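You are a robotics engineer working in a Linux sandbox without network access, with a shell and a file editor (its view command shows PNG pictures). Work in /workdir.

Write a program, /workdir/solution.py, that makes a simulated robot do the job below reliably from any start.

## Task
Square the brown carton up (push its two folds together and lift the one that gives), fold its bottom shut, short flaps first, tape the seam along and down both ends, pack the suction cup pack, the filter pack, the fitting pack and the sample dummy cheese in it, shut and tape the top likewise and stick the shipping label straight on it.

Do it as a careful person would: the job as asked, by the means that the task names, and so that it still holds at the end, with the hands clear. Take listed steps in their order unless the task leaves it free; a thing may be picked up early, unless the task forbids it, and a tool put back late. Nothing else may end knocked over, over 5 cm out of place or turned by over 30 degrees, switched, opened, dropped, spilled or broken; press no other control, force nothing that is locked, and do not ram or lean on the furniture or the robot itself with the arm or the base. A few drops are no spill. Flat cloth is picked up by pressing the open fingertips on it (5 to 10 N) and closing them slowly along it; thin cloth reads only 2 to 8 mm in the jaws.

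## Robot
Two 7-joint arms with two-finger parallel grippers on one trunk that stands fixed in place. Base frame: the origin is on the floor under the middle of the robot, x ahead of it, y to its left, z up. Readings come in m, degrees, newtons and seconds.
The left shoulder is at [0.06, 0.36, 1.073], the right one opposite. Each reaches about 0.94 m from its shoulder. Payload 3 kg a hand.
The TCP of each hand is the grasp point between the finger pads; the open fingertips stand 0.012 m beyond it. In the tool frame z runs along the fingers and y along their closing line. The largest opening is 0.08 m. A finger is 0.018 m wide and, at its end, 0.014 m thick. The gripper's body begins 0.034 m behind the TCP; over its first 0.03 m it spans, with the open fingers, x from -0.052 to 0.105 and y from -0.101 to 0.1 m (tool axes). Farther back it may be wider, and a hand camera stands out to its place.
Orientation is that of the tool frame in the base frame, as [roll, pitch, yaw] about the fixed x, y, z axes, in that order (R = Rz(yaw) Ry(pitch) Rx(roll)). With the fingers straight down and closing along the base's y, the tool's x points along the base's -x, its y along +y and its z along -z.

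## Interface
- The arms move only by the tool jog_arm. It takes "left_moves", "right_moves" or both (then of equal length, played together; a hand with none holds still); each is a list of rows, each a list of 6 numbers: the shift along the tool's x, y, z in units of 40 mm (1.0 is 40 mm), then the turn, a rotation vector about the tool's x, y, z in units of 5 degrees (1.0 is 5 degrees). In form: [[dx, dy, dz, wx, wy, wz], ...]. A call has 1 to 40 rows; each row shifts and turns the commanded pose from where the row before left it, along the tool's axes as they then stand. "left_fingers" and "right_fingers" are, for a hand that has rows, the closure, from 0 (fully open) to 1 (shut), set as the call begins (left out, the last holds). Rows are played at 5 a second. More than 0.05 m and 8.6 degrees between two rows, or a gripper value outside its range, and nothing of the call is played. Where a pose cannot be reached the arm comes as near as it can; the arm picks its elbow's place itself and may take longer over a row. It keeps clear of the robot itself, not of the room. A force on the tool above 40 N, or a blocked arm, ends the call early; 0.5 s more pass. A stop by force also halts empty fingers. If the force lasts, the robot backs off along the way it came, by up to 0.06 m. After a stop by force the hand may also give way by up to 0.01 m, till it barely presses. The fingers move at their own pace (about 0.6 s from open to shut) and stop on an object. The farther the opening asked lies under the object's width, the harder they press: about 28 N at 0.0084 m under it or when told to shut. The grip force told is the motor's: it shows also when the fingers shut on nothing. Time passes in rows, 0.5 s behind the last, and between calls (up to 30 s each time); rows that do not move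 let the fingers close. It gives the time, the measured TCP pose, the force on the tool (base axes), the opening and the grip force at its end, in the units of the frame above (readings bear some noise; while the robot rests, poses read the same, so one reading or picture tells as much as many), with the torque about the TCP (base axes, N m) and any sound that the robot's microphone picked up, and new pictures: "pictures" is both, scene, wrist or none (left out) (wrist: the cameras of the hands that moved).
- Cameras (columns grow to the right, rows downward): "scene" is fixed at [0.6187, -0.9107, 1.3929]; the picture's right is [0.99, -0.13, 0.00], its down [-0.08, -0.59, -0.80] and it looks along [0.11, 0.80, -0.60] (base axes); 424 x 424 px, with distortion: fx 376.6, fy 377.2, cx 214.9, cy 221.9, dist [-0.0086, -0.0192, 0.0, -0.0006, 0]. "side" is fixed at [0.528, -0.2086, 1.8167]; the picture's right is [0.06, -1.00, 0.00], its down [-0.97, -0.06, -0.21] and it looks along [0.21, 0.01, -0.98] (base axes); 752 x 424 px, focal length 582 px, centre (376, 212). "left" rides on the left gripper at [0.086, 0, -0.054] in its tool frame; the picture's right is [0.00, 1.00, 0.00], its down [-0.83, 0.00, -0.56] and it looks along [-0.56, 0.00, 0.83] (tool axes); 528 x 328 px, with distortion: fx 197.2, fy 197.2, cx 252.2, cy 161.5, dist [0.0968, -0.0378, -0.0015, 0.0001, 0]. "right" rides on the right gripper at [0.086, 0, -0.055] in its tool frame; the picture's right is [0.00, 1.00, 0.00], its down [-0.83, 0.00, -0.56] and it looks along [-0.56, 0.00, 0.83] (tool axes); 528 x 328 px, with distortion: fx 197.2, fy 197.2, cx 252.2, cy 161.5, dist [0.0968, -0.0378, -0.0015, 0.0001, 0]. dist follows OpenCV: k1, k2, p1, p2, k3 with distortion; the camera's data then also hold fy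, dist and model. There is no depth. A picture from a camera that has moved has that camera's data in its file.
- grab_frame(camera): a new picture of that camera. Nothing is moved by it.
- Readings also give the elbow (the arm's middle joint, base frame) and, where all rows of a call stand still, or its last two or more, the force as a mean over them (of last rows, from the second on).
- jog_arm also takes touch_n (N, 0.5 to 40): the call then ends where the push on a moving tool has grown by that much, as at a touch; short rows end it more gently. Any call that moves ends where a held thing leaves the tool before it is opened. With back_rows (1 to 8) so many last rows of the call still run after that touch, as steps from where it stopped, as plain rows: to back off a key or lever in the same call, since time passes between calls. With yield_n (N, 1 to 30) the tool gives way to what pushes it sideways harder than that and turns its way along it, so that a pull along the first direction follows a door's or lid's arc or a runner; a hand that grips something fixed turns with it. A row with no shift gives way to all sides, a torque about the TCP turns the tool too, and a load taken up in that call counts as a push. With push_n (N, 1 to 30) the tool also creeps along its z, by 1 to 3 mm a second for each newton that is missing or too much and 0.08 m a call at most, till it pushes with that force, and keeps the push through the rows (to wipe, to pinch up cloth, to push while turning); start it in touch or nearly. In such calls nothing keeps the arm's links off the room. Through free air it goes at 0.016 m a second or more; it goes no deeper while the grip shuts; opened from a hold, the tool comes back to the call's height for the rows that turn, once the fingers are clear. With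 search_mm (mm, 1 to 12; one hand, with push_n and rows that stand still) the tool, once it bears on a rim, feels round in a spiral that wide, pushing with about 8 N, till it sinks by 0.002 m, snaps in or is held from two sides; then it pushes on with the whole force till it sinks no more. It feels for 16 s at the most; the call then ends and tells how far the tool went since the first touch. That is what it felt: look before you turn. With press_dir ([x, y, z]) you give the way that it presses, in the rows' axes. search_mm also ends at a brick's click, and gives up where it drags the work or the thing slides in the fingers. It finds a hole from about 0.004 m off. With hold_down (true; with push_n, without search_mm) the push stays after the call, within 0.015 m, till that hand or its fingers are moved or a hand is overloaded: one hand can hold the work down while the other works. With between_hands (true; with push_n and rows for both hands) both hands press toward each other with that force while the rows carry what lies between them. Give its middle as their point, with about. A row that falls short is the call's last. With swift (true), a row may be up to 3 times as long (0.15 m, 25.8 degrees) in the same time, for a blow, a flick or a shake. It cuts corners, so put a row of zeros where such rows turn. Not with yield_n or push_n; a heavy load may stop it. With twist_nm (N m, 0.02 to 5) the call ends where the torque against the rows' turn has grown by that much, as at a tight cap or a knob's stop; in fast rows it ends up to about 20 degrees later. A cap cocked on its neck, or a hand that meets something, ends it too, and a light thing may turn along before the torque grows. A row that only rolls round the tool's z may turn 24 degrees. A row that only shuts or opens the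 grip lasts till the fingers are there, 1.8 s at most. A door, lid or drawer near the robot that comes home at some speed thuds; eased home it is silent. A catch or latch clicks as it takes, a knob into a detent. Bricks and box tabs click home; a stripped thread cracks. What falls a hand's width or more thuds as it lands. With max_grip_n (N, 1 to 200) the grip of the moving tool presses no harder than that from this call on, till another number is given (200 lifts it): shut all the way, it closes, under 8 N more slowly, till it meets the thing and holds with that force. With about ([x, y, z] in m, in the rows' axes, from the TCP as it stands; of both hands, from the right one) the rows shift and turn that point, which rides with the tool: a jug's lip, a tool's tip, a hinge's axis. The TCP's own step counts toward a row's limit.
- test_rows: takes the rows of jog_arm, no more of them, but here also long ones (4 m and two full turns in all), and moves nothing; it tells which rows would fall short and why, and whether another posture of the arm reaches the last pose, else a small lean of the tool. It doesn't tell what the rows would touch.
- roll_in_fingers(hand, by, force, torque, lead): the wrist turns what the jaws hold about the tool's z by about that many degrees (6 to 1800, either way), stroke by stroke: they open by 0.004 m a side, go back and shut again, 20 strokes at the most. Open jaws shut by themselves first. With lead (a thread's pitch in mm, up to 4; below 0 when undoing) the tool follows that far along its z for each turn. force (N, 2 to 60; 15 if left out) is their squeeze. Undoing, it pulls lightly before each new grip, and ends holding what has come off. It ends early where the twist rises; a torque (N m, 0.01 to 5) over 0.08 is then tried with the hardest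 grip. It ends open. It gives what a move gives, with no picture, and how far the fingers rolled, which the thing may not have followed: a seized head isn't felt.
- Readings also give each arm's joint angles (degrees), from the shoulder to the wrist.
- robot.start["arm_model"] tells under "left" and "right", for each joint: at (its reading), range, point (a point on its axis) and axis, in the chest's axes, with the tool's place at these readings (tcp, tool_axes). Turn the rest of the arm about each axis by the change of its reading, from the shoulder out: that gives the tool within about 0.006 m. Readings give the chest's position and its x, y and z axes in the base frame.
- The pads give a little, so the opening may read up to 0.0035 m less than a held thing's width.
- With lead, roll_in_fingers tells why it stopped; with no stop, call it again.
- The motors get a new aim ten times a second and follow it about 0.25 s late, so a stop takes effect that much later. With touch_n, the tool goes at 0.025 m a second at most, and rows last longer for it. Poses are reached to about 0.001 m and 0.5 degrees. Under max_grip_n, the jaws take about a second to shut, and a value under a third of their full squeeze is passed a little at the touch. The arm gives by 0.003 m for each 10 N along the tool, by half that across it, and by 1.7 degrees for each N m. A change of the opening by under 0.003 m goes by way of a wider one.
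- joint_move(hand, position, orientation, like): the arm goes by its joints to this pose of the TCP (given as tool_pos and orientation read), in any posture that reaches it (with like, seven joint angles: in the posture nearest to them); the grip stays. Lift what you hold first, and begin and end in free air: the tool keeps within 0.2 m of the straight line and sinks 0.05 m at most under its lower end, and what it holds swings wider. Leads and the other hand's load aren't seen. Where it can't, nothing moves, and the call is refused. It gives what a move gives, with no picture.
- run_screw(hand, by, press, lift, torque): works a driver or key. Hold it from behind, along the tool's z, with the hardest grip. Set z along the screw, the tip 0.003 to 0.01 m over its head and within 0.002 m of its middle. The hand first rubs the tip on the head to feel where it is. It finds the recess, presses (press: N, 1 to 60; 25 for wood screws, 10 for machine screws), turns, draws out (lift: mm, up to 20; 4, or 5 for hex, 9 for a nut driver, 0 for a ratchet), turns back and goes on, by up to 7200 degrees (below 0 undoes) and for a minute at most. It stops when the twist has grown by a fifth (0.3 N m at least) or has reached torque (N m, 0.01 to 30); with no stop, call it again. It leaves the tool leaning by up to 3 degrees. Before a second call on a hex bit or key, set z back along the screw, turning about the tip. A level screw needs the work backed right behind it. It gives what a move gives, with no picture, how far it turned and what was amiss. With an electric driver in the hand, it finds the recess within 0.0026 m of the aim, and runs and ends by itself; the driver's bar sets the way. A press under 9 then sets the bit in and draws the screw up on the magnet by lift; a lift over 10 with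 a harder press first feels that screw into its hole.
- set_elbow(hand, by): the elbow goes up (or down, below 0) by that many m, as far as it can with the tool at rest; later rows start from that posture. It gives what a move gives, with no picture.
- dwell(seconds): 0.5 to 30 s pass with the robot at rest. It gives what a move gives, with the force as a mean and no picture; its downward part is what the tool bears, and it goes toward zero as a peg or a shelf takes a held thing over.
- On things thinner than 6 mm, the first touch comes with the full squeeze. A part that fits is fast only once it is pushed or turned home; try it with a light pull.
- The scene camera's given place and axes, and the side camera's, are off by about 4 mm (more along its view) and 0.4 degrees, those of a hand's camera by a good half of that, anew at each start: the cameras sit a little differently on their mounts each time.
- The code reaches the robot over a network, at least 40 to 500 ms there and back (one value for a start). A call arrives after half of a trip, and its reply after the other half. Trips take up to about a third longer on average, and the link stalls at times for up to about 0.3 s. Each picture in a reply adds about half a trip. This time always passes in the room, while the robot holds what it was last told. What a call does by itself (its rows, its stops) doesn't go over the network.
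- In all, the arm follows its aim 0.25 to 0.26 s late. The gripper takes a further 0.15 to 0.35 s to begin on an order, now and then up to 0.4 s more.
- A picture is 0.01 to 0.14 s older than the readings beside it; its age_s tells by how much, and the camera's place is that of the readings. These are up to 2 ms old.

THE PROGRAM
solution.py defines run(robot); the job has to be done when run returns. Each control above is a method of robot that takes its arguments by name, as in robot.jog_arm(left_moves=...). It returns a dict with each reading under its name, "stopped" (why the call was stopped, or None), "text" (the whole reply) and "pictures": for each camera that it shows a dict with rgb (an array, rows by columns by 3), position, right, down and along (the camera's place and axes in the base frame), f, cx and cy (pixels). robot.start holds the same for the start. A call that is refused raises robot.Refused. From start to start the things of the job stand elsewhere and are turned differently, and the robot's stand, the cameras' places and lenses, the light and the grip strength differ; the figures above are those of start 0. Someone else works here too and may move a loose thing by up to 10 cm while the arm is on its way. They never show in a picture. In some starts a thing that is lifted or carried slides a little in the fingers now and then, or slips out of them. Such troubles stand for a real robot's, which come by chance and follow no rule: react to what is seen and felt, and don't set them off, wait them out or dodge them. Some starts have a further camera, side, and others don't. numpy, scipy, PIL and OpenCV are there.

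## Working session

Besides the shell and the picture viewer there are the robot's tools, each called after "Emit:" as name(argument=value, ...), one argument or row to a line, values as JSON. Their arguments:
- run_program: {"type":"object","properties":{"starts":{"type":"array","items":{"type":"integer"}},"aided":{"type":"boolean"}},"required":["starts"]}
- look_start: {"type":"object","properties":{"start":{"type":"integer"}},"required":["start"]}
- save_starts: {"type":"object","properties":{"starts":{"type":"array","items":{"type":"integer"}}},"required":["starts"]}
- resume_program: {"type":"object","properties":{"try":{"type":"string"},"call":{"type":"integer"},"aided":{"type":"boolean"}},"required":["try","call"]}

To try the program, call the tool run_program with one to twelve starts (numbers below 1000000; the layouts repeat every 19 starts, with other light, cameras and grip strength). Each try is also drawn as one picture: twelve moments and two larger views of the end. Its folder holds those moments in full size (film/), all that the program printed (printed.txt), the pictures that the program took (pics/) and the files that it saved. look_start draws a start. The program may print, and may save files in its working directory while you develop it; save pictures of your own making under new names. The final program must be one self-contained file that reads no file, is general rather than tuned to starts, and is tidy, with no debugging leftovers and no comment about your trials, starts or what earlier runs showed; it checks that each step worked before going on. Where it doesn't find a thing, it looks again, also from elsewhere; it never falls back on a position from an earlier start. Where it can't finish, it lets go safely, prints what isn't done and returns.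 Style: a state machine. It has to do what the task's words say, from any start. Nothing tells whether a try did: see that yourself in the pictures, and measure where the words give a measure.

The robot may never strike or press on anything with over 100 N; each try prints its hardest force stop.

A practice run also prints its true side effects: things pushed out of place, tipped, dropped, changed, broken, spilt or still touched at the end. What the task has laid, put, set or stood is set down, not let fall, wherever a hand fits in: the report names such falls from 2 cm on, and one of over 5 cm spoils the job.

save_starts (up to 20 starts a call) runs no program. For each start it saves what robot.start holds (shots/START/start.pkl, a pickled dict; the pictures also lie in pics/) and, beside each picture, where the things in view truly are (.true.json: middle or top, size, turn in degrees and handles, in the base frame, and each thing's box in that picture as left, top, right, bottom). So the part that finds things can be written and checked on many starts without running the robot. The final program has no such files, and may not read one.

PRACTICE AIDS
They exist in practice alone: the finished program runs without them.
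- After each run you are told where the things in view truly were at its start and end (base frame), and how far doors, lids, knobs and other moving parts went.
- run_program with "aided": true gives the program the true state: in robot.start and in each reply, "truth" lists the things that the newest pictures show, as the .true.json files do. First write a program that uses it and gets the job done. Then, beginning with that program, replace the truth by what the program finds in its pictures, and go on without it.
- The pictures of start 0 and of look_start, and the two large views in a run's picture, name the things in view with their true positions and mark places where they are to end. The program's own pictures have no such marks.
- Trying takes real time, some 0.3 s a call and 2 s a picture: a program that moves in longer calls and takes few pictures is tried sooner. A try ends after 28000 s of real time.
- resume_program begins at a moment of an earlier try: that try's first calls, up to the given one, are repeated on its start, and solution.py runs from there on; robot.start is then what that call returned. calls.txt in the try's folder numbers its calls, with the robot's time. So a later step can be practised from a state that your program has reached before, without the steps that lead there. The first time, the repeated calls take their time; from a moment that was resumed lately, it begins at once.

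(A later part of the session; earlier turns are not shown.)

Emit:
run_program(
  starts=[175,176,177,178,179,180,181,182,183,184,185,186],
)

```text
start 175: the program ran to its end; ended at 1029 s after 397 calls; force stops 0; side effects: none; picture: runs/073_start175/film.png
truly, at the start (base frame, m): brown carton middle [0.765, -0.155, 0.742], turned -90.0 degrees; suction cup pack middle [0.804, 0.127, 0.758], turned -67.0 degrees; brown carton inside top [0.723, -0.155, 0.818], turned -90.0 degrees; filter pack middle [0.618, 0.145, 0.76], turned 139.0 degrees; fitting pack middle [0.732, 0.249, 0.754], turned -126.0 degrees; sample dummy cheese middle [0.737, 0.01, 0.758], turned -75.0 degrees; shipping label middle [0.92, 0.115, 0.815], turned -90.0 degrees; brown carton front bottom flap middle [0.679, -0.155, 0.742], turned to 0.0 degrees (shut 90.0, open 0.0); brown carton left bottom flap middle [0.683, -0.125, 0.748], turned to 0.0 degrees (shut 90.0, open 0.0); brown carton back bottom flap middle [0.679, -0.305, 0.751], turned to 0.0 degrees (shut 90.0, open 0.0); brown carton left wall middle [0.765, -0.125, 0.748], turned to 2.0 degrees (shut 90.0, open 0.0); brown carton back wall middle [0.765, -0.305, 0.751], turned to 178.0 degrees (shut 90.0, open 0.0); brown carton left top flap middle [0.847, -0.125, 0.748], turned to 0.0 degrees (shut 90.0, open 0.0); brown carton front top flap middle [0.851, -0.155, 0.742], turned to 0.0 degrees (shut 90.0, open 0.0); brown carton back top flap middle [0.851, -0.305, 0.751], turned to 0.0 degrees (shut 90.0, open 0.0)
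truly, at the end (base frame, m): brown carton middle [0.7, -0.287, 0.79], turned 180.0 degrees; suction cup pack middle [0.745, -0.212, 0.765], turned 180.0 degrees; brown carton inside top [0.7, -0.21, 0.748], turned 180.0 degrees; filter pack middle [0.66, -0.21, 0.767], turned -179.0 degrees; fitting pack middle [0.656, -0.21, 0.801], turned 0.0 degrees; sample dummy cheese middle [0.738, -0.211, 0.801], turned -21.0 degrees; shipping label middle [0.69, -0.238, 0.84], turned -90.0 degrees; blue tape gun middle [0.789, -0.589, 0.769], turned 11.0 degrees; label feeder middle [0.946, 0.115, 0.777], turned -90.0 degrees; brown carton front top flap middle [0.7, -0.248, 0.838], turned to 90.1 degrees (shut 90.0, open 0.0); brown carton back top flap middle [0.694, -0.171, 0.838], turned to 90.0 degrees (shut 90.0, open 0.0); brown carton back wall middle [0.694, -0.133, 0.79], turned to 92.4 degrees (shut 90.0, open 0.0)
truly, parts that move: brown carton front bottom flap turns from 90 (shut) to 0 (open) degrees: 0 at the start, -113 to 90.3 on the way, 90 at the end; brown carton left bottom flap turns from 90 (shut) to 0 (open) degrees: 0 at the start, -5.9 to 108.4 on the way, 89.7 at the end; brown carton back bottom flap turns from 90 (shut) to 0 (open) degrees: 0 at the start, -106.8 to 90.3 on the way, 90 at the end; brown carton left wall turns from 90 (shut) to 0 (open) degrees: 2 at the start, 2 to 132.1 on the way, 87.6 at the end; brown carton back wall turns from 90 (shut) to 0 (open) degrees: 178 at the start, 47.9 to 178 on the way, 92.4 at the end; brown carton left top flap turns from 90 (shut) to 0 (open) degrees: 0 at the start, 0 to 99.2 on the way, 89.8 at the end; brown carton front top flap turns from 90 (shut) to 0 (open) degrees: 0 at the start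, -107.3 to 90.3 on the way, 90.1 at the end; brown carton back top flap turns from 90 (shut) to 0 (open) degrees: 0 at the start, -108.9 to 90.3 on the way, 90 at the end
The job is done.

start 176: the program ran to its end; ended at 1106 s after 455 calls; force stops 1, the hardest at 40 N; side effects: none; picture: runs/073_start176/film.png
truly, at the start (base frame, m): brown carton middle [0.792, -0.294, 0.742], turned -117.0 degrees; suction cup pack middle [0.705, -0.096, 0.758], turned 110.0 degrees; brown carton inside top [0.754, -0.275, 0.818], turned -117.0 degrees; filter pack middle [0.836, -0.098, 0.76], turned -46.0 degrees; fitting pack middle [0.708, 0.104, 0.754], turned 67.0 degrees; sample dummy cheese middle [0.659, 0.009, 0.758], turned -37.0 degrees; shipping label middle [0.825, 0.05, 0.815], turned -64.0 degrees; brown carton back bottom flap middle [0.648, -0.389, 0.751], turned to 0.0 degrees (shut 90.0, open 0.0); brown carton front bottom flap middle [0.715, -0.255, 0.742], turned to 0.0 degrees (shut 90.0, open 0.0); brown carton left bottom flap middle [0.732, -0.23, 0.748], turned to 0.0 degrees (shut 90.0, open 0.0); brown carton back wall middle [0.725, -0.428, 0.751], turned to 178.0 degrees (shut 90.0, open 0.0); brown carton left wall middle [0.805, -0.267, 0.748], turned to 2.0 degrees (shut 90.0, open 0.0)
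truly, at the end (base frame, m): brown carton middle [0.697, -0.294, 0.79], turned 179.0 degrees; suction cup pack middle [0.744, -0.216, 0.765], turned 0.0 degrees; brown carton inside top [0.698, -0.217, 0.748], turned 179.0 degrees; filter pack middle [0.656, -0.217, 0.767], turned -2.0 degrees; fitting pack middle [0.655, -0.216, 0.801], turned 180.0 degrees; sample dummy cheese middle [0.73, -0.221, 0.801], turned 15.0 degrees; shipping label middle [0.686, -0.247, 0.84], turned -90.0 degrees; label feeder middle [0.849, 0.061, 0.777], turned -64.0 degrees; blue tape gun middle [0.835, -0.701, 0.769], turned -3.0 degrees; brown carton front top flap middle [0.697, -0.256, 0.838], turned to 90.1 degrees (shut 90.0, open 0.0); brown carton back wall middle [0.693, -0.14, 0.79], turned to 92.2 degrees (shut 90.0, open 0.0); brown carton back top flap middle [0.692, -0.178, 0.838], turned to 90.0 degrees (shut 90.0, open 0.0)
truly, parts that move: brown carton back bottom flap turns from 90 (shut) to 0 (open) degrees: 0 at the start, -106.8 to 90.3 on the way, 90 at the end; brown carton front bottom flap turns from 90 (shut) to 0 (open) degrees: 0 at the start, -110.5 to 90.3 on the way, 90 at the end; brown carton left bottom flap turns from 90 (shut) to 0 (open) degrees: 0 at the start, -5.1 to 109.1 on the way, 89.7 at the end; brown carton back wall turns from 90 (shut) to 0 (open) degrees: 178 at the start, 45.6 to 178 on the way, 92.2 at the end; brown carton left wall turns from 90 (shut) to 0 (open) degrees: 2 at the start, 2 to 134.4 on the way, 87.8 at the end; brown carton back top flap turns from 90 (shut) to 0 (open) degrees: 0 at the start, -107.5 to 90.3 on the way, 90 at the end; brown carton left top flap turns from 90 (shut) to 0 (open) degrees: 0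 at the start, 0 to 96.2 on the way, 89.8 at the end; brown carton front top flap turns from 90 (shut) to 0 (open) degrees: 0 at the start, -109.3 to 90.3 on the way, 90.1 at the end
square_up: stopped in row 19 (right hand): the force on the tool passed its limit at 40 N (the readings are from after the stop); the commanded pose is now the measured one
The job is done.

start 177: the program ran to its end; ended at 983 s after 402 calls; force stops 0; side effects: none; picture: runs/073_start177/film.png
truly, at the start (base frame, m): brown carton middle [0.665, -0.257, 0.742], turned -95.0 degrees; suction cup pack middle [0.634, -0.067, 0.758], turned 103.0 degrees; brown carton inside top [0.623, -0.253, 0.818], turned -95.0 degrees; filter pack middle [0.664, 0.062, 0.76], turned -31.0 degrees; fitting pack middle [0.847, 0.071, 0.754], turned 32.0 degrees; sample dummy cheese middle [0.689, 0.159, 0.758], turned 175.0 degrees; shipping label middle [0.824, -0.052, 0.815], turned -95.0 degrees; brown carton back bottom flap middle [0.567, -0.399, 0.751], turned to 0.0 degrees (shut 90.0, open 0.0); brown carton front bottom flap middle [0.579, -0.25, 0.742], turned to 0.0 degrees (shut 90.0, open 0.0); brown carton right bottom flap middle [0.568, -0.43, 0.744], turned to -0.0 degrees (shut 90.0, open 0.0); brown carton left bottom flap middle [0.586, -0.22, 0.748], turned to 0.0 degrees (shut 90.0, open 0.0); brown carton back wall middle [0.653, -0.406, 0.751], turned to 178.0 degrees (shut 90.0, open 0.0); brown carton right wall middle [0.65, -0.437, 0.744], turned to 2.0 degrees (shut 90.0, open 0.0); brown carton left wall middle [0.668, -0.227, 0.748], turned to 2.0 degrees (shut 90.0, open 0.0); brown carton back top flap middle [0.739, -0.414, 0.751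], turned to 0.0 degrees (shut 90.0, open 0.0); brown carton right top flap middle [0.732, -0.443, 0.744], turned to -0.0 degrees (shut 90.0, open 0.0)
truly, at the end (base frame, m): brown carton middle [0.687, -0.328, 0.79], turned 179.0 degrees; suction cup pack middle [0.738, -0.251, 0.765], turned 180.0 degrees; brown carton inside top [0.688, -0.251, 0.748], turned 179.0 degrees; filter pack middle [0.647, -0.25, 0.767], turned -1.0 degrees; fitting pack middle [0.644, -0.248, 0.801], turned 179.0 degrees; sample dummy cheese middle [0.723, -0.252, 0.801], turned 137.0 degrees; shipping label middle [0.675, -0.281, 0.84], turned -91.0 degrees; blue tape gun middle [0.804, -0.742, 0.769], turned 1.0 degrees; brown carton front top flap middle [0.688, -0.289, 0.838], turned to 90.1 degrees (shut 90.0, open 0.0); label feeder middle [0.849, -0.053, 0.777], turned -96.0 degrees
truly, parts that move: brown carton back bottom flap turns from 90 (shut) to 0 (open) degrees: 0 at the start, -109 to 90.3 on the way, 90 at the end; brown carton front bottom flap turns from 90 (shut) to 0 (open) degrees: 0 at the start, -107.1 to 90.3 on the way, 90 at the end; brown carton right bottom flap turns from 90 (shut) to 0 (open) degrees: -0 at the start, -1.7 to 109.3 on the way, 89.7 at the end; brown carton left bottom flap turns from 90 (shut) to 0 (open) degrees: 0 at the start, -5.2 to 108.7 on the way, 89.7 at the end; brown carton back wall turns from 90 (shut) to 0 (open) degrees: 178 at the start, 45 to 178 on the way, 92.2 at the end; brown carton right wall turns from 90 (shut) to 0 (open) degrees: 2 at the start, 2 to 135 on the way, 87.8 at the end; brown carton left wall turns from 90 (shut) to 0 (open) degrees: 2 at the start, 2 to 135 on the way, 87.8 at the end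; brown carton back top flap turns from 90 (shut) to 0 (open) degrees: 0 at the start, -108.7 to 90.3 on the way, 90 at the end
clear_room: the left hand's jaws read 0.000 m instead of 0.046 m
The job is done.

start 178: the program ran to its end; ended at 972 s after 393 calls; force stops 0; side effects: none; picture: runs/073_start178/film.png
truly, at the start (base frame, m): brown carton middle [0.704, -0.207, 0.742], turned -58.0 degrees; suction cup pack middle [0.599, 0.212, 0.758], turned 96.0 degrees; brown carton inside top [0.668, -0.229, 0.818], turned -58.0 degrees; filter pack middle [0.658, -0.037, 0.76], turned 18.0 degrees; fitting pack middle [0.664, 0.085, 0.754], turned -16.0 degrees; sample dummy cheese middle [0.765, 0.033, 0.758], turned 11.0 degrees; shipping label middle [0.894, 0.159, 0.815], turned -115.0 degrees; brown carton left bottom flap middle [0.618, -0.225, 0.748], turned to 0.0 degrees (shut 90.0, open 0.0); brown carton front bottom flap middle [0.631, -0.253, 0.742], turned to 0.0 degrees (shut 90.0, open 0.0); brown carton back bottom flap middle [0.711, -0.379, 0.751], turned to 0.0 degrees (shut 90.0, open 0.0); brown carton left wall middle [0.688, -0.181, 0.748], turned to 2.0 degrees (shut 90.0, open 0.0); brown carton back wall middle [0.784, -0.333, 0.751], turned to 178.0 degrees (shut 90.0, open 0.0); brown carton left top flap middle [0.757, -0.137, 0.748], turned to 0.0 degrees (shut 90.0, open 0.0); brown carton front top flap middle [0.777, -0.16, 0.742], turned to 0.0 degrees (shut 90.0, open 0.0); brown carton back top flap middle [0.857, -0.287, 0.751], turned to 0.0 degrees (shut 90.0, open 0.0)
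truly, at the end (base frame, m): brown carton middle [0.701, -0.286, 0.79], turned 179.0 degrees; suction cup pack middle [0.749, -0.207, 0.765], turned 0.0 degrees; brown carton inside top [0.702, -0.21, 0.748], turned 179.0 degrees; filter pack middle [0.661, -0.207, 0.767], turned 179.0 degrees; fitting pack middle [0.661, -0.209, 0.801], turned 0.0 degrees; sample dummy cheese middle [0.736, -0.209, 0.801], turned 62.0 degrees; shipping label middle [0.697, -0.24, 0.84], turned -92.0 degrees; blue tape gun middle [0.756, -0.592, 0.769], turned 0.0 degrees; label feeder middle [0.917, 0.148, 0.777], turned -115.0 degrees; brown carton back top flap middle [0.699, -0.171, 0.838], turned to 90.0 degrees (shut 90.0, open 0.0); brown carton back wall middle [0.699, -0.133, 0.79], turned to 91.5 degrees (shut 90.0, open 0.0); brown carton front top flap middle [0.702, -0.248, 0.838], turned to 90.1 degrees (shut 90.0, open 0.0)
truly, parts that move: brown carton left bottom flap turns from 90 (shut) to 0 (open) degrees: 0 at the start, -5.4 to 107.7 on the way, 89.7 at the end; brown carton front bottom flap turns from 90 (shut) to 0 (open) degrees: 0 at the start, -107.6 to 90.3 on the way, 90 at the end; brown carton back bottom flap turns from 90 (shut) to 0 (open) degrees: 0 at the start, -106.4 to 90.3 on the way, 90 at the end; brown carton left wall turns from 90 (shut) to 0 (open) degrees: 2 at the start, 2 to 135 on the way, 88.5 at the end; brown carton back wall turns from 90 (shut) to 0 (open) degrees: 178 at the start, 45 to 178 on the way, 91.5 at the end; brown carton left top flap turns from 90 (shut) to 0 (open) degrees: 0 at the start, 0 to 94.1 on the way, 89.8 at the end; brown carton front top flap turns from 90 (shut) to 0 (open) degrees: 0 at the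 start, -106.7 to 90.3 on the way, 90.1 at the end; brown carton back top flap turns from 90 (shut) to 0 (open) degrees: 0 at the start, -109.5 to 90.3 on the way, 90 at the end
pack: stopped in row 4 (right hand): the held thing left the tool; the commanded pose is now the measured one
pack: stopped in row 4 (right hand): the held thing left the tool; the commanded pose is now the measured one
The job is done.

start 179: the program ran to its end; ended at 1129 s after 406 calls; force stops 0; side effects: none; picture: runs/073_start179/film.png
truly, at the start (base frame, m): brown carton middle [0.665, -0.262, 0.742], turned -52.0 degrees; suction cup pack middle [0.64, 0.188, 0.758], turned -123.0 degrees; brown carton inside top [0.631, -0.287, 0.818], turned -52.0 degrees; filter pack middle [0.684, 0.03, 0.76], turned 83.0 degrees; fitting pack middle [0.778, 0.196, 0.754], turned 148.0 degrees; sample dummy cheese middle [0.794, -0.097, 0.758], turned 168.0 degrees; shipping label middle [0.852, 0.049, 0.815], turned -98.0 degrees; brown carton left bottom flap middle [0.581, -0.288, 0.748], turned to 0.0 degrees (shut 90.0, open 0.0); brown carton front bottom flap middle [0.596, -0.314, 0.742], turned to 0.0 degrees (shut 90.0, open 0.0); brown carton back bottom flap middle [0.688, -0.433, 0.751], turned to 0.0 degrees (shut 90.0, open 0.0); brown carton left wall middle [0.646, -0.238, 0.748], turned to 2.0 degrees (shut 90.0, open 0.0); brown carton right bottom flap middle [0.709, -0.455, 0.744], turned to -0.0 degrees (shut 90.0, open 0.0); brown carton back wall middle [0.756, -0.38, 0.751], turned to 178.0 degrees (shut 90.0, open 0.0); label feeder middle [0.878, 0.045, 0.777], turned -98.0 degrees; brown carton left top flap middle [0.712, -0.187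, 0.748], turned to 0.0 degrees (shut 90.0, open 0.0); brown carton front top flap middle [0.733, -0.209, 0.742], turned to 0.0 degrees (shut 90.0, open 0.0)
truly, at the end (base frame, m): brown carton middle [0.701, -0.292, 0.79], turned 178.0 degrees; suction cup pack middle [0.75, -0.214, 0.765], turned 179.0 degrees; brown carton inside top [0.704, -0.215, 0.748], turned 178.0 degrees; filter pack middle [0.662, -0.212, 0.767], turned -1.0 degrees; fitting pack middle [0.662, -0.214, 0.801], turned -2.0 degrees; sample dummy cheese middle [0.739, -0.214, 0.801], turned 100.0 degrees; shipping label middle [0.693, -0.244, 0.84], turned -92.0 degrees; blue tape gun middle [0.763, -0.622, 0.769], turned 12.0 degrees; label feeder middle [0.878, 0.045, 0.777], turned -98.0 degrees; brown carton front top flap middle [0.703, -0.253, 0.838], turned to 90.1 degrees (shut 90.0, open 0.0); brown carton back top flap middle [0.7, -0.176, 0.838], turned to 90.0 degrees (shut 90.0, open 0.0); brown carton back wall middle [0.701, -0.138, 0.79], turned to 91.8 degrees (shut 90.0, open 0.0)
truly, parts that move: brown carton left bottom flap turns from 90 (shut) to 0 (open) degrees: 0 at the start, -5.4 to 107.9 on the way, 89.7 at the end; brown carton front bottom flap turns from 90 (shut) to 0 (open) degrees: 0 at the start, -109.8 to 90.3 on the way, 90 at the end; brown carton back bottom flap turns from 90 (shut) to 0 (open) degrees: 0 at the start, -108 to 90.3 on the way, 90 at the end; brown carton left wall turns from 90 (shut) to 0 (open) degrees: 2 at the start, 2 to 134.3 on the way, 88.2 at the end; brown carton right bottom flap turns from 90 (shut) to 0 (open) degrees: -0 at the start, -1.4 to 112.6 on the way, 89.7 at the end; brown carton back wall turns from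 90 (shut) to 0 (open) degrees: 178 at the start, 45.7 to 178 on the way, 91.8 at the end; brown carton left top flap turns from 90 (shut) to 0 (open) degrees: 0 at the start, 0 to 94.7 on the way, 89.7 at the end; brown carton front top flap turns from 90 (shut) to 0 (open) degrees: 0 at the start, -109.2 to 90.3 on the way, 90.1 at the end
pack: stopped in row 5 (right hand): the held thing left the tool; the commanded pose is now the measured one
The job is done.

start 180: the program ran to its end; ended at 402 s after 173 calls; force stops 0; side effects: none; picture: runs/073_start180/film.png
truly, at the start (base frame, m): brown carton middle [0.695, -0.123, 0.742], turned -72.0 degrees; suction cup pack middle [0.607, 0.221, 0.758], turned -87.0 degrees; brown carton inside top [0.654, -0.136, 0.818], turned -72.0 degrees; filter pack middle [0.799, 0.219, 0.76], turned -42.0 degrees; fitting pack middle [0.731, 0.108, 0.754], turned -4.0 degrees; sample dummy cheese middle [0.602, 0.067, 0.758], turned -93.0 degrees; shipping label middle [0.907, 0.152, 0.815], turned -114.0 degrees; brown carton back bottom flap middle [0.659, -0.292, 0.751], turned to 0.0 degrees (shut 90.0, open 0.0); brown carton right bottom flap middle [0.672, -0.32, 0.744], turned to -0.0 degrees (shut 90.0, open 0.0); brown carton back wall middle [0.741, -0.266, 0.751], turned to 178.0 degrees (shut 90.0, open 0.0); brown carton front bottom flap middle [0.612, -0.15, 0.742], turned to 0.0 degrees (shut 90.0, open 0.0); brown carton left bottom flap middle [0.607, -0.12, 0.748], turned to 0.0 degrees (shut 90.0, open 0.0); brown carton left wall middle [0.685, -0.095, 0.748], turned to 2.0 degrees (shut 90.0, open 0.0); brown carton back top flap middle [0.823, -0.239, 0.751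], turned to 0.0 degrees (shut 90.0, open 0.0); brown carton front top flap middle [0.777, -0.096, 0.742], turned to 0.0 degrees (shut 90.0, open 0.0); brown carton left top flap middle [0.764, -0.069, 0.748], turned to 0.0 degrees (shut 90.0, open 0.0)
truly, at the end (base frame, m): brown carton middle [0.639, -0.268, 0.864], turned 0.0 degrees; suction cup pack middle [0.607, 0.221, 0.758], turned -87.0 degrees; brown carton inside top [0.639, -0.191, 0.906], turned 0.0 degrees; filter pack middle [0.799, 0.219, 0.76], turned -42.0 degrees; fitting pack middle [0.731, 0.108, 0.754], turned -4.0 degrees; sample dummy cheese middle [0.602, 0.067, 0.758], turned -93.0 degrees; shipping label middle [0.907, 0.152, 0.815], turned -114.0 degrees; brown carton back bottom flap middle [0.642, -0.141, 0.939], turned to 45.0 degrees (shut 90.0, open 0.0); brown carton back wall middle [0.642, -0.114, 0.864], turned to 91.1 degrees (shut 90.0, open 0.0); brown carton front bottom flap middle [0.639, -0.242, 0.94], turned to 42.9 degrees (shut 90.0, open 0.0); label feeder middle [0.93, 0.141, 0.777], turned -114.0 degrees; brown carton right bottom flap middle [0.709, -0.19, 0.91], turned to 87.5 degrees (shut 90.0, open 0.0); brown carton left bottom flap middle [0.572, -0.191, 0.91], turned to 87.3 degrees (shut 90.0, open 0.0); brown carton back top flap middle [0.642, -0.115, 0.778], turned to 0.9 degrees (shut 90.0, open 0.0); small round dummy cheese middle [0.718, -0.882, 0.771], turned -69.0 degrees; small round dummy cheese middle [0.801, -0.882, 0.771], turned 153.0 degrees
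truly, parts that move: brown carton back bottom flap turns from 90 (shut) to 0 (open) degrees: 0 at the start, -106.9 to 90.3 on the way, 45 at the end; brown carton right bottom flap turns from 90 (shut) to 0 (open) degrees: -0 at the start, -1.5 to 109.9 on the way, 87.5 at the end; brown carton back wall turns from 90 (shut) to 0 (open) degrees: 178 at the start, 47.2 to 178 on the way, 91.1 at the end; brown carton front bottom flap turns from 90 (shut) to 0 (open) degrees: 0 at the start, -112 to 90.3 on the way, 42.9 at the end; brown carton left bottom flap turns from 90 (shut) to 0 (open) degrees: 0 at the start, -6 to 107.6 on the way, 87.3 at the end; brown carton left wall turns from 90 (shut) to 0 (open) degrees: 2 at the start, 2 to 132.8 on the way, 88.9 at the end; brown carton back top flap turns from 90 (shut) to 0 (open) degrees: 0 at the start, -0.8 to 3.9 on the way, 0.9 at the end; brown carton front top flap turns from 90 (shut) to 0 (open) degrees: 0 at the start, -0.4 to 3.3 on the way, 0.3 at the end
aim_gun: stopped in row 32 (right hand): the held thing left the tool; the commanded pose is now the measured one
fetch_gun: the right hand can't get at the fallen tape gun
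fetch_gun: the right hand can't get at the fallen tape gun
fetch_gun: the right hand can't get at the fallen tape gun
fetch_gun: the right hand can't get at the fallen tape gun
Not done: shut and tape its bottom; pack the suction cup pack; pack the filter pack; pack the fitting pack; pack the sample dummy cheese; shut and tape its top; stick the label on; put the tape gun back

start 181: the program ran to its end; ended at 1058 s after 447 calls; force stops 0; side effects: none; picture: runs/073_start181/film.png
truly, at the start (base frame, m): brown carton middle [0.691, -0.274, 0.742], turned -76.0 degrees; suction cup pack middle [0.808, 0.021, 0.758], turned -81.0 degrees; brown carton inside top [0.65, -0.284, 0.818], turned -76.0 degrees; filter pack middle [0.668, -0.082, 0.76], turned 155.0 degrees; fitting pack middle [0.733, 0.198, 0.754], turned -6.0 degrees; sample dummy cheese middle [0.707, -0.002, 0.758], turned 11.0 degrees; shipping label middle [0.92, -0.098, 0.815], turned -50.0 degrees; brown carton left bottom flap middle [0.604, -0.264, 0.748], turned to 0.0 degrees (shut 90.0, open 0.0); brown carton front bottom flap middle [0.607, -0.295, 0.742], turned to 0.0 degrees (shut 90.0, open 0.0); brown carton back bottom flap middle [0.642, -0.44, 0.751], turned to 0.0 degrees (shut 90.0, open 0.0); brown carton left wall middle [0.684, -0.245, 0.748], turned to 2.0 degrees (shut 90.0, open 0.0)
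truly, at the end (base frame, m): brown carton middle [0.686, -0.076, 0.79], turned -179.0 degrees; suction cup pack middle [0.727, 0.002, 0.765], turned -179.0 degrees; brown carton inside top [0.685, 0.001, 0.748], turned -179.0 degrees; filter pack middle [0.642, 0.0, 0.767], turned 0.0 degrees; fitting pack middle [0.641, 0.0, 0.801], turned -179.0 degrees; sample dummy cheese middle [0.722, 0.004, 0.801], turned 65.0 degrees; shipping label middle [0.677, -0.027, 0.84], turned -90.0 degrees; blue tape gun middle [0.779, -0.7, 0.769], turned 17.0 degrees; brown carton back top flap middle [0.681, 0.04, 0.838], turned to 90.0 degrees (shut 90.0, open 0.0); brown carton back wall middle [0.68, 0.078, 0.79], turned to 91.5 degrees (shut 90.0, open 0.0)
truly, parts that move: brown carton left bottom flap turns from 90 (shut) to 0 (open) degrees: 0 at the start, -6.7 to 109.2 on the way, 89.7 at the end; brown carton front bottom flap turns from 90 (shut) to 0 (open) degrees: 0 at the start, -109 to 90.3 on the way, 90 at the end; brown carton back bottom flap turns from 90 (shut) to 0 (open) degrees: 0 at the start, -108.3 to 90.3 on the way, 90 at the end; brown carton left wall turns from 90 (shut) to 0 (open) degrees: 2 at the start, 2 to 134.6 on the way, 88.5 at the end; brown carton back wall turns from 90 (shut) to 0 (open) degrees: 178 at the start, 45.4 to 178 on the way, 91.5 at the end; brown carton back top flap turns from 90 (shut) to 0 (open) degrees: 0 at the start, -108.6 to 90.3 on the way, 90 at the end; brown carton left top flap turns from 90 (shut) to 0 (open) degrees: 0 at the start, 0 to 99.3 on the way, 89.8 at the end; brown carton front top flap turns from 90 (shut) to 0 (open) degrees: 0 at the start, -110 to 90.3 on the way, 90.1 at the end
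spread_flaps: a hand met something on its way in
pack: the right hand's jaws read 0.000 m instead of 0.046 m
The job is done.

start 182: the program ran to its end; ended at 961 s after 418 calls; force stops 0; side effects: none; picture: runs/073_start182/film.png
truly, at the start (base frame, m): brown carton middle [0.686, -0.232, 0.742], turned -72.0 degrees; suction cup pack middle [0.782, 0.138, 0.758], turned 78.0 degrees; brown carton inside top [0.646, -0.246, 0.818], turned -72.0 degrees; filter pack middle [0.713, -0.043, 0.76], turned 80.0 degrees; fitting pack middle [0.865, -0.016, 0.754], turned 12.0 degrees; sample dummy cheese middle [0.652, 0.159, 0.758], turned -41.0 degrees; shipping label middle [0.891, 0.094, 0.815], turned -93.0 degrees; brown carton left bottom flap middle [0.599, -0.23, 0.748], turned to 0.0 degrees (shut 90.0, open 0.0); brown carton front bottom flap middle [0.604, -0.26, 0.742], turned to 0.0 degrees (shut 90.0, open 0.0); brown carton back bottom flap middle [0.652, -0.402, 0.751], turned to 0.0 degrees (shut 90.0, open 0.0); brown carton left wall middle [0.677, -0.204, 0.748], turned to 2.0 degrees (shut 90.0, open 0.0); brown carton right bottom flap middle [0.665, -0.429, 0.744], turned to -0.0 degrees (shut 90.0, open 0.0); brown carton back wall middle [0.734, -0.375, 0.751], turned to 178.0 degrees (shut 90.0, open 0.0); brown carton right wall middle [0.743, -0.403, 0.744], turned to 2.0 degrees (shut 90.0, open 0.0); brown carton left top flap middle [0.755, -0.178, 0.748], turned to 0.0 degrees (shut 90.0, open 0.0); brown carton front top flap middle [0.768, -0.205, 0.742], turned to 0.0 degrees (shut 90.0, open 0.0)
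truly, at the end (base frame, m): brown carton middle [0.698, -0.291, 0.79], turned 178.0 degrees; suction cup pack middle [0.746, -0.215, 0.765], turned -1.0 degrees; brown carton inside top [0.7, -0.214, 0.748], turned 178.0 degrees; filter pack middle [0.659, -0.212, 0.767], turned -1.0 degrees; fitting pack middle [0.656, -0.213, 0.801], turned 179.0 degrees; sample dummy cheese middle [0.739, -0.211, 0.801], turned -72.0 degrees; shipping label middle [0.691, -0.245, 0.84], turned -92.0 degrees; blue tape gun middle [0.777, -0.609, 0.769], turned -11.0 degrees; label feeder middle [0.917, 0.093, 0.777], turned -93.0 degrees; brown carton front top flap middle [0.699, -0.252, 0.838], turned to 90.1 degrees (shut 90.0, open 0.0); brown carton back top flap middle [0.697, -0.175, 0.838], turned to 90.0 degrees (shut 90.0, open 0.0); brown carton back wall middle [0.698, -0.137, 0.79], turned to 91.8 degrees (shut 90.0, open 0.0)
truly, parts that move: brown carton left bottom flap turns from 90 (shut) to 0 (open) degrees: 0 at the start, -5.2 to 111 on the way, 89.7 at the end; brown carton front bottom flap turns from 90 (shut) to 0 (open) degrees: 0 at the start, -110.8 to 90.3 on the way, 90 at the end; brown carton back bottom flap turns from 90 (shut) to 0 (open) degrees: 0 at the start, -106.7 to 90.3 on the way, 90 at the end; brown carton left wall turns from 90 (shut) to 0 (open) degrees: 2 at the start, 2 to 135 on the way, 88.2 at the end; brown carton right bottom flap turns from 90 (shut) to 0 (open) degrees: -0 at the start, -1.4 to 111.8 on the way, 89.7 at the end; brown carton back wall turns from 90 (shut) to 0 (open) degrees: 178 at the start, 45 to 178 on the way, 91.8 at the end; brown carton right wall turns from 90 (shut) to 0 (open) degrees: 2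 at the start, 2 to 135 on the way, 88.2 at the end; brown carton left top flap turns from 90 (shut) to 0 (open) degrees: 0 at the start, 0 to 99.1 on the way, 89.8 at the end
pack: stopped in row 8 (right hand): the held thing left the tool; the commanded pose is now the measured one
The job is done.

start 183: the program ran to its end; ended at 970 s after 411 calls; force stops 0; side effects: none; picture: runs/073_start183/film.png
truly, at the start (base frame, m): brown carton middle [0.641, -0.248, 0.742], turned -76.0 degrees; suction cup pack middle [0.665, 0.19, 0.758], turned 158.0 degrees; brown carton inside top [0.601, -0.258, 0.818], turned -76.0 degrees; filter pack middle [0.655, -0.025, 0.76], turned -115.0 degrees; fitting pack middle [0.665, 0.095, 0.754], turned -35.0 degrees; sample dummy cheese middle [0.743, -0.059, 0.758], turned 159.0 degrees; shipping label middle [0.868, -0.027, 0.815], turned -95.0 degrees; brown carton back bottom flap middle [0.593, -0.414, 0.751], turned to 0.0 degrees (shut 90.0, open 0.0); brown carton front bottom flap middle [0.558, -0.269, 0.742], turned to 0.0 degrees (shut 90.0, open 0.0); brown carton left bottom flap middle [0.554, -0.238, 0.748], turned to 0.0 degrees (shut 90.0, open 0.0); brown carton right bottom flap middle [0.604, -0.443, 0.744], turned to -0.0 degrees (shut 90.0, open 0.0); brown carton back wall middle [0.677, -0.394, 0.751], turned to 178.0 degrees (shut 90.0, open 0.0); brown carton left wall middle [0.634, -0.219, 0.748], turned to 2.0 degrees (shut 90.0, open 0.0); brown carton right wall middle [0.685, -0.423, 0.744], turned to 2.0 degrees (shut 90.0, open 0.0); brown carton back top flap middle [0.761, -0.373, 0.751], turned to 0.0 degrees (shut 90.0, open 0.0); brown carton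 left top flap middle [0.714, -0.199, 0.748], turned to 0.0 degrees (shut 90.0, open 0.0)
truly, at the end (base frame, m): brown carton middle [0.706, -0.3, 0.79], turned 180.0 degrees; suction cup pack middle [0.754, -0.221, 0.765], turned 180.0 degrees; brown carton inside top [0.706, -0.223, 0.748], turned 180.0 degrees; filter pack middle [0.669, -0.219, 0.767], turned -180.0 degrees; fitting pack middle [0.662, -0.222, 0.801], turned 0.0 degrees; sample dummy cheese middle [0.742, -0.221, 0.801], turned 168.0 degrees; shipping label middle [0.697, -0.252, 0.84], turned -90.0 degrees; blue tape gun middle [0.75, -0.625, 0.769], turned -16.0 degrees; brown carton front top flap middle [0.706, -0.261, 0.838], turned to 90.1 degrees (shut 90.0, open 0.0); label feeder middle [0.894, -0.029, 0.777], turned -95.0 degrees; brown carton back wall middle [0.701, -0.146, 0.79], turned to 92.2 degrees (shut 90.0, open 0.0); brown carton back top flap middle [0.701, -0.184, 0.838], turned to 90.0 degrees (shut 90.0, open 0.0)
truly, parts that move: brown carton back bottom flap turns from 90 (shut) to 0 (open) degrees: 0 at the start, -107.6 to 90.3 on the way, 90 at the end; brown carton front bottom flap turns from 90 (shut) to 0 (open) degrees: 0 at the start, -111.1 to 90.3 on the way, 90 at the end; brown carton left bottom flap turns from 90 (shut) to 0 (open) degrees: 0 at the start, -5.1 to 108.1 on the way, 89.7 at the end; brown carton right bottom flap turns from 90 (shut) to 0 (open) degrees: -0 at the start, -1 to 109.1 on the way, 89.7 at the end; brown carton back wall turns from 90 (shut) to 0 (open) degrees: 178 at the start, 45 to 178 on the way, 92.2 at the end; brown carton left wall turns from 90 (shut) to 0 (open) degrees: 2 at the start, 2 to 135 on the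 way, 87.8 at the end; brown carton right wall turns from 90 (shut) to 0 (open) degrees: 2 at the start, 2 to 135 on the way, 87.8 at the end; brown carton back top flap turns from 90 (shut) to 0 (open) degrees: 0 at the start, -108.6 to 90.3 on the way, 90 at the end
pack: the right hand's jaws read 0.000 m instead of 0.046 m
The job is done.

start 184: the program ran to its end; ended at 895 s after 379 calls; force stops 0; side effects: none; picture: runs/073_start184/film.png
truly, at the start (base frame, m): brown carton middle [0.671, -0.153, 0.742], turned -91.0 degrees; suction cup pack middle [0.651, 0.007, 0.758], turned 170.0 degrees; brown carton inside top [0.629, -0.152, 0.818], turned -91.0 degrees; filter pack middle [0.662, 0.101, 0.76], turned 3.0 degrees; fitting pack middle [0.707, 0.179, 0.754], turned -33.0 degrees; sample dummy cheese middle [0.82, 0.076, 0.758], turned 52.0 degrees; shipping label middle [0.898, 0.205, 0.815], turned -73.0 degrees; brown carton front bottom flap middle [0.585, -0.151, 0.742], turned to 0.0 degrees (shut 90.0, open 0.0); brown carton left bottom flap middle [0.589, -0.121, 0.748], turned to 0.0 degrees (shut 90.0, open 0.0); brown carton back bottom flap middle [0.581, -0.301, 0.751], turned to 0.0 degrees (shut 90.0, open 0.0); brown carton right bottom flap middle [0.584, -0.331, 0.744], turned to -0.0 degrees (shut 90.0, open 0.0); brown carton left wall middle [0.672, -0.123, 0.748], turned to 2.0 degrees (shut 90.0, open 0.0); brown carton back wall middle [0.668, -0.303, 0.751], turned to 178.0 degrees (shut 90.0, open 0.0); brown carton right wall middle [0.667, -0.333, 0.744], turned to 2.0 degrees (shut 90.0, open 0.0); brown carton left top flap middle [0.754, -0.125, 0.748], turned to 0.0 degrees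 (shut 90.0, open 0.0); label feeder middle [0.923, 0.212, 0.777], turned -73.0 degrees
truly, at the end (base frame, m): brown carton middle [0.699, -0.282, 0.79], turned 179.0 degrees; suction cup pack middle [0.747, -0.212, 0.765], turned -180.0 degrees; brown carton inside top [0.7, -0.205, 0.748], turned 179.0 degrees; filter pack middle [0.663, -0.204, 0.767], turned 179.0 degrees; fitting pack middle [0.653, -0.2, 0.801], turned -1.0 degrees; sample dummy cheese middle [0.738, -0.207, 0.801], turned 14.0 degrees; shipping label middle [0.695, -0.234, 0.84], turned -90.0 degrees; blue tape gun middle [0.837, -0.548, 0.769], turned -4.0 degrees; label feeder middle [0.923, 0.212, 0.777], turned -73.0 degrees; brown carton back top flap middle [0.697, -0.166, 0.838], turned to 90.0 degrees (shut 90.0, open 0.0); small round dummy cheese middle [0.718, -0.882, 0.771], turned -69.0 degrees; brown carton back wall middle [0.698, -0.128, 0.79], turned to 91.8 degrees (shut 90.0, open 0.0); brown carton front top flap middle [0.7, -0.244, 0.838], turned to 90.1 degrees (shut 90.0, open 0.0); small round dummy cheese middle [0.801, -0.882, 0.771], turned 153.0 degrees
truly, parts that move: brown carton front bottom flap turns from 90 (shut) to 0 (open) degrees: 0 at the start, -111.8 to 90.3 on the way, 90 at the end; brown carton left bottom flap turns from 90 (shut) to 0 (open) degrees: 0 at the start, -5.7 to 107.3 on the way, 89.7 at the end; brown carton back bottom flap turns from 90 (shut) to 0 (open) degrees: 0 at the start, -106.5 to 90.3 on the way, 90 at the end; brown carton right bottom flap turns from 90 (shut) to 0 (open) degrees: -0 at the start, -0.4 to 110 on the way, 89.7 at the end; brown carton left wall turns from 90 (shut) to 0 (open) degrees: 2 at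 the start, 2 to 135 on the way, 88.2 at the end; brown carton back wall turns from 90 (shut) to 0 (open) degrees: 178 at the start, 45 to 178 on the way, 91.8 at the end; brown carton right wall turns from 90 (shut) to 0 (open) degrees: 2 at the start, 2 to 135 on the way, 88.2 at the end; brown carton left top flap turns from 90 (shut) to 0 (open) degrees: 0 at the start, 0 to 96 on the way, 89.8 at the end
The job is done.

start 185: the program ran to its end; ended at 915 s after 366 calls; force stops 0; side effects: none; picture: runs/073_start185/film.png
truly, at the start (base frame, m): brown carton middle [0.771, -0.292, 0.742], turned -80.0 degrees; suction cup pack middle [0.606, 0.098, 0.758], turned 118.0 degrees; brown carton inside top [0.73, -0.299, 0.818], turned -80.0 degrees; filter pack middle [0.666, -0.034, 0.76], turned 58.0 degrees; fitting pack middle [0.809, -0.08, 0.754], turned -12.0 degrees; sample dummy cheese middle [0.725, 0.052, 0.758], turned 159.0 degrees; shipping label middle [0.916, 0.072, 0.815], turned -99.0 degrees; brown carton front bottom flap middle [0.686, -0.307, 0.742], turned to 0.0 degrees (shut 90.0, open 0.0); brown carton back bottom flap middle [0.713, -0.454, 0.751], turned to 0.0 degrees (shut 90.0, open 0.0); brown carton left bottom flap middle [0.685, -0.277, 0.748], turned to 0.0 degrees (shut 90.0, open 0.0); brown carton right bottom flap middle [0.722, -0.483, 0.744], turned to -0.0 degrees (shut 90.0, open 0.0); brown carton left wall middle [0.766, -0.262, 0.748], turned to 2.0 degrees (shut 90.0, open 0.0); brown carton back wall middle [0.798, -0.439, 0.751], turned to 178.0 degrees (shut 90.0, open 0.0); brown carton right wall middle [0.803, -0.469, 0.744], turned to 2.0 degrees (shut 90.0, open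 0.0)
truly, at the end (base frame, m): brown carton middle [0.7, -0.283, 0.79], turned 180.0 degrees; suction cup pack middle [0.747, -0.208, 0.765], turned 0.0 degrees; brown carton inside top [0.7, -0.206, 0.748], turned 180.0 degrees; filter pack middle [0.659, -0.205, 0.767], turned 0.0 degrees; fitting pack middle [0.654, -0.203, 0.801], turned 1.0 degrees; sample dummy cheese middle [0.734, -0.205, 0.801], turned -140.0 degrees; shipping label middle [0.69, -0.238, 0.84], turned -90.0 degrees; blue tape gun middle [0.857, -0.647, 0.769], turned -9.0 degrees; brown carton back top flap middle [0.694, -0.168, 0.838], turned to 90.0 degrees (shut 90.0, open 0.0); brown carton back wall middle [0.694, -0.13, 0.79], turned to 92.5 degrees (shut 90.0, open 0.0); brown carton front top flap middle [0.7, -0.245, 0.838], turned to 90.1 degrees (shut 90.0, open 0.0); label feeder middle [0.942, 0.068, 0.777], turned -99.0 degrees
truly, parts that move: brown carton front bottom flap turns from 90 (shut) to 0 (open) degrees: 0 at the start, -109.4 to 90.3 on the way, 90 at the end; brown carton back bottom flap turns from 90 (shut) to 0 (open) degrees: 0 at the start, -108.2 to 90.3 on the way, 90 at the end; brown carton left bottom flap turns from 90 (shut) to 0 (open) degrees: 0 at the start, -5.8 to 109.6 on the way, 89.7 at the end; brown carton right bottom flap turns from 90 (shut) to 0 (open) degrees: -0 at the start, -1.6 to 113.4 on the way, 89.7 at the end; brown carton left wall turns from 90 (shut) to 0 (open) degrees: 2 at the start, 2 to 134.5 on the way, 87.5 at the end; brown carton back wall turns from 90 (shut) to 0 (open) degrees: 178 at the start, 45.5 to 178 on the way, 92.5 at the end; brown carton right wall turns from 90 (shut) to 0 (open) degrees: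 2 at the start, 2 to 134.5 on the way, 87.5 at the end; brown carton right top flap turns from 90 (shut) to 0 (open) degrees: -0 at the start, -0 to 96.2 on the way, 89.8 at the end
The job is done.

start 186: the program ran to its end; ended at 917 s after 390 calls; force stops 0; side effects: none; picture: runs/073_start186/film.png
truly, at the start (base frame, m): brown carton middle [0.764, -0.224, 0.742], turned -88.0 degrees; suction cup pack middle [0.646, -0.058, 0.758], turned 93.0 degrees; brown carton inside top [0.722, -0.226, 0.818], turned -88.0 degrees; filter pack middle [0.608, 0.171, 0.76], turned -109.0 degrees; fitting pack middle [0.691, 0.106, 0.754], turned -179.0 degrees; sample dummy cheese middle [0.827, 0.176, 0.758], turned -112.0 degrees; shipping label middle [0.902, 0.055, 0.815], turned -105.0 degrees; brown carton back bottom flap middle [0.683, -0.378, 0.751], turned to 0.0 degrees (shut 90.0, open 0.0); brown carton front bottom flap middle [0.677, -0.228, 0.742], turned to 0.0 degrees (shut 90.0, open 0.0); brown carton left bottom flap middle [0.68, -0.198, 0.748], turned to 0.0 degrees (shut 90.0, open 0.0); brown carton back wall middle [0.77, -0.374, 0.751], turned to 178.0 degrees (shut 90.0, open 0.0); brown carton left wall middle [0.762, -0.194, 0.748], turned to 2.0 degrees (shut 90.0, open 0.0); label feeder middle [0.927, 0.048, 0.777], turned -105.0 degrees
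truly, at the end (base frame, m): brown carton middle [0.703, -0.287, 0.79], turned 180.0 degrees; suction cup pack middle [0.75, -0.21, 0.765], turned 180.0 degrees; brown carton inside top [0.704, -0.211, 0.748], turned 180.0 degrees; filter pack middle [0.664, -0.208, 0.767], turned 1.0 degrees; fitting pack middle [0.661, -0.21, 0.801], turned 0.0 degrees; sample dummy cheese middle [0.742, -0.209, 0.801], turned -151.0 degrees; shipping label middle [0.694, -0.241, 0.84], turned -91.0 degrees; blue tape gun middle [0.797, -0.562, 0.769], turned -1.0 degrees; label feeder middle [0.927, 0.048, 0.777], turned -105.0 degrees; brown carton back top flap middle [0.7, -0.172, 0.838], turned to 90.0 degrees (shut 90.0, open 0.0); brown carton back wall middle [0.7, -0.134, 0.79], turned to 91.5 degrees (shut 90.0, open 0.0); brown carton front top flap middle [0.703, -0.249, 0.838], turned to 90.1 degrees (shut 90.0, open 0.0)
truly, parts that move: brown carton back bottom flap turns from 90 (shut) to 0 (open) degrees: 0 at the start, -106.2 to 90.3 on the way, 90 at the end; brown carton front bottom flap turns from 90 (shut) to 0 (open) degrees: 0 at the start, -113.2 to 90.3 on the way, 90 at the end; brown carton left bottom flap turns from 90 (shut) to 0 (open) degrees: 0 at the start, -6.8 to 108.7 on the way, 89.7 at the end; brown carton back wall turns from 90 (shut) to 0 (open) degrees: 178 at the start, 45 to 178 on the way, 91.5 at the end; brown carton left wall turns from 90 (shut) to 0 (open) degrees: 2 at the start, 2 to 135 on the way, 88.5 at the end; brown carton back top flap turns from 90 (shut) to 0 (open) degrees: 0 at the start, -108.4 to 90.3 on the way, 90 at the end; brown carton left top flap turns from 90 (shut) to 0 (open) degrees: 0 at the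 start, 0 to 95 on the way, 89.8 at the end; brown carton front top flap turns from 90 (shut) to 0 (open) degrees: 0 at the start, -107.5 to 90.3 on the way, 90.1 at the end
take_gun: the right hand's jaws read 0.000 m instead of 0.023 m
The job is done.
```

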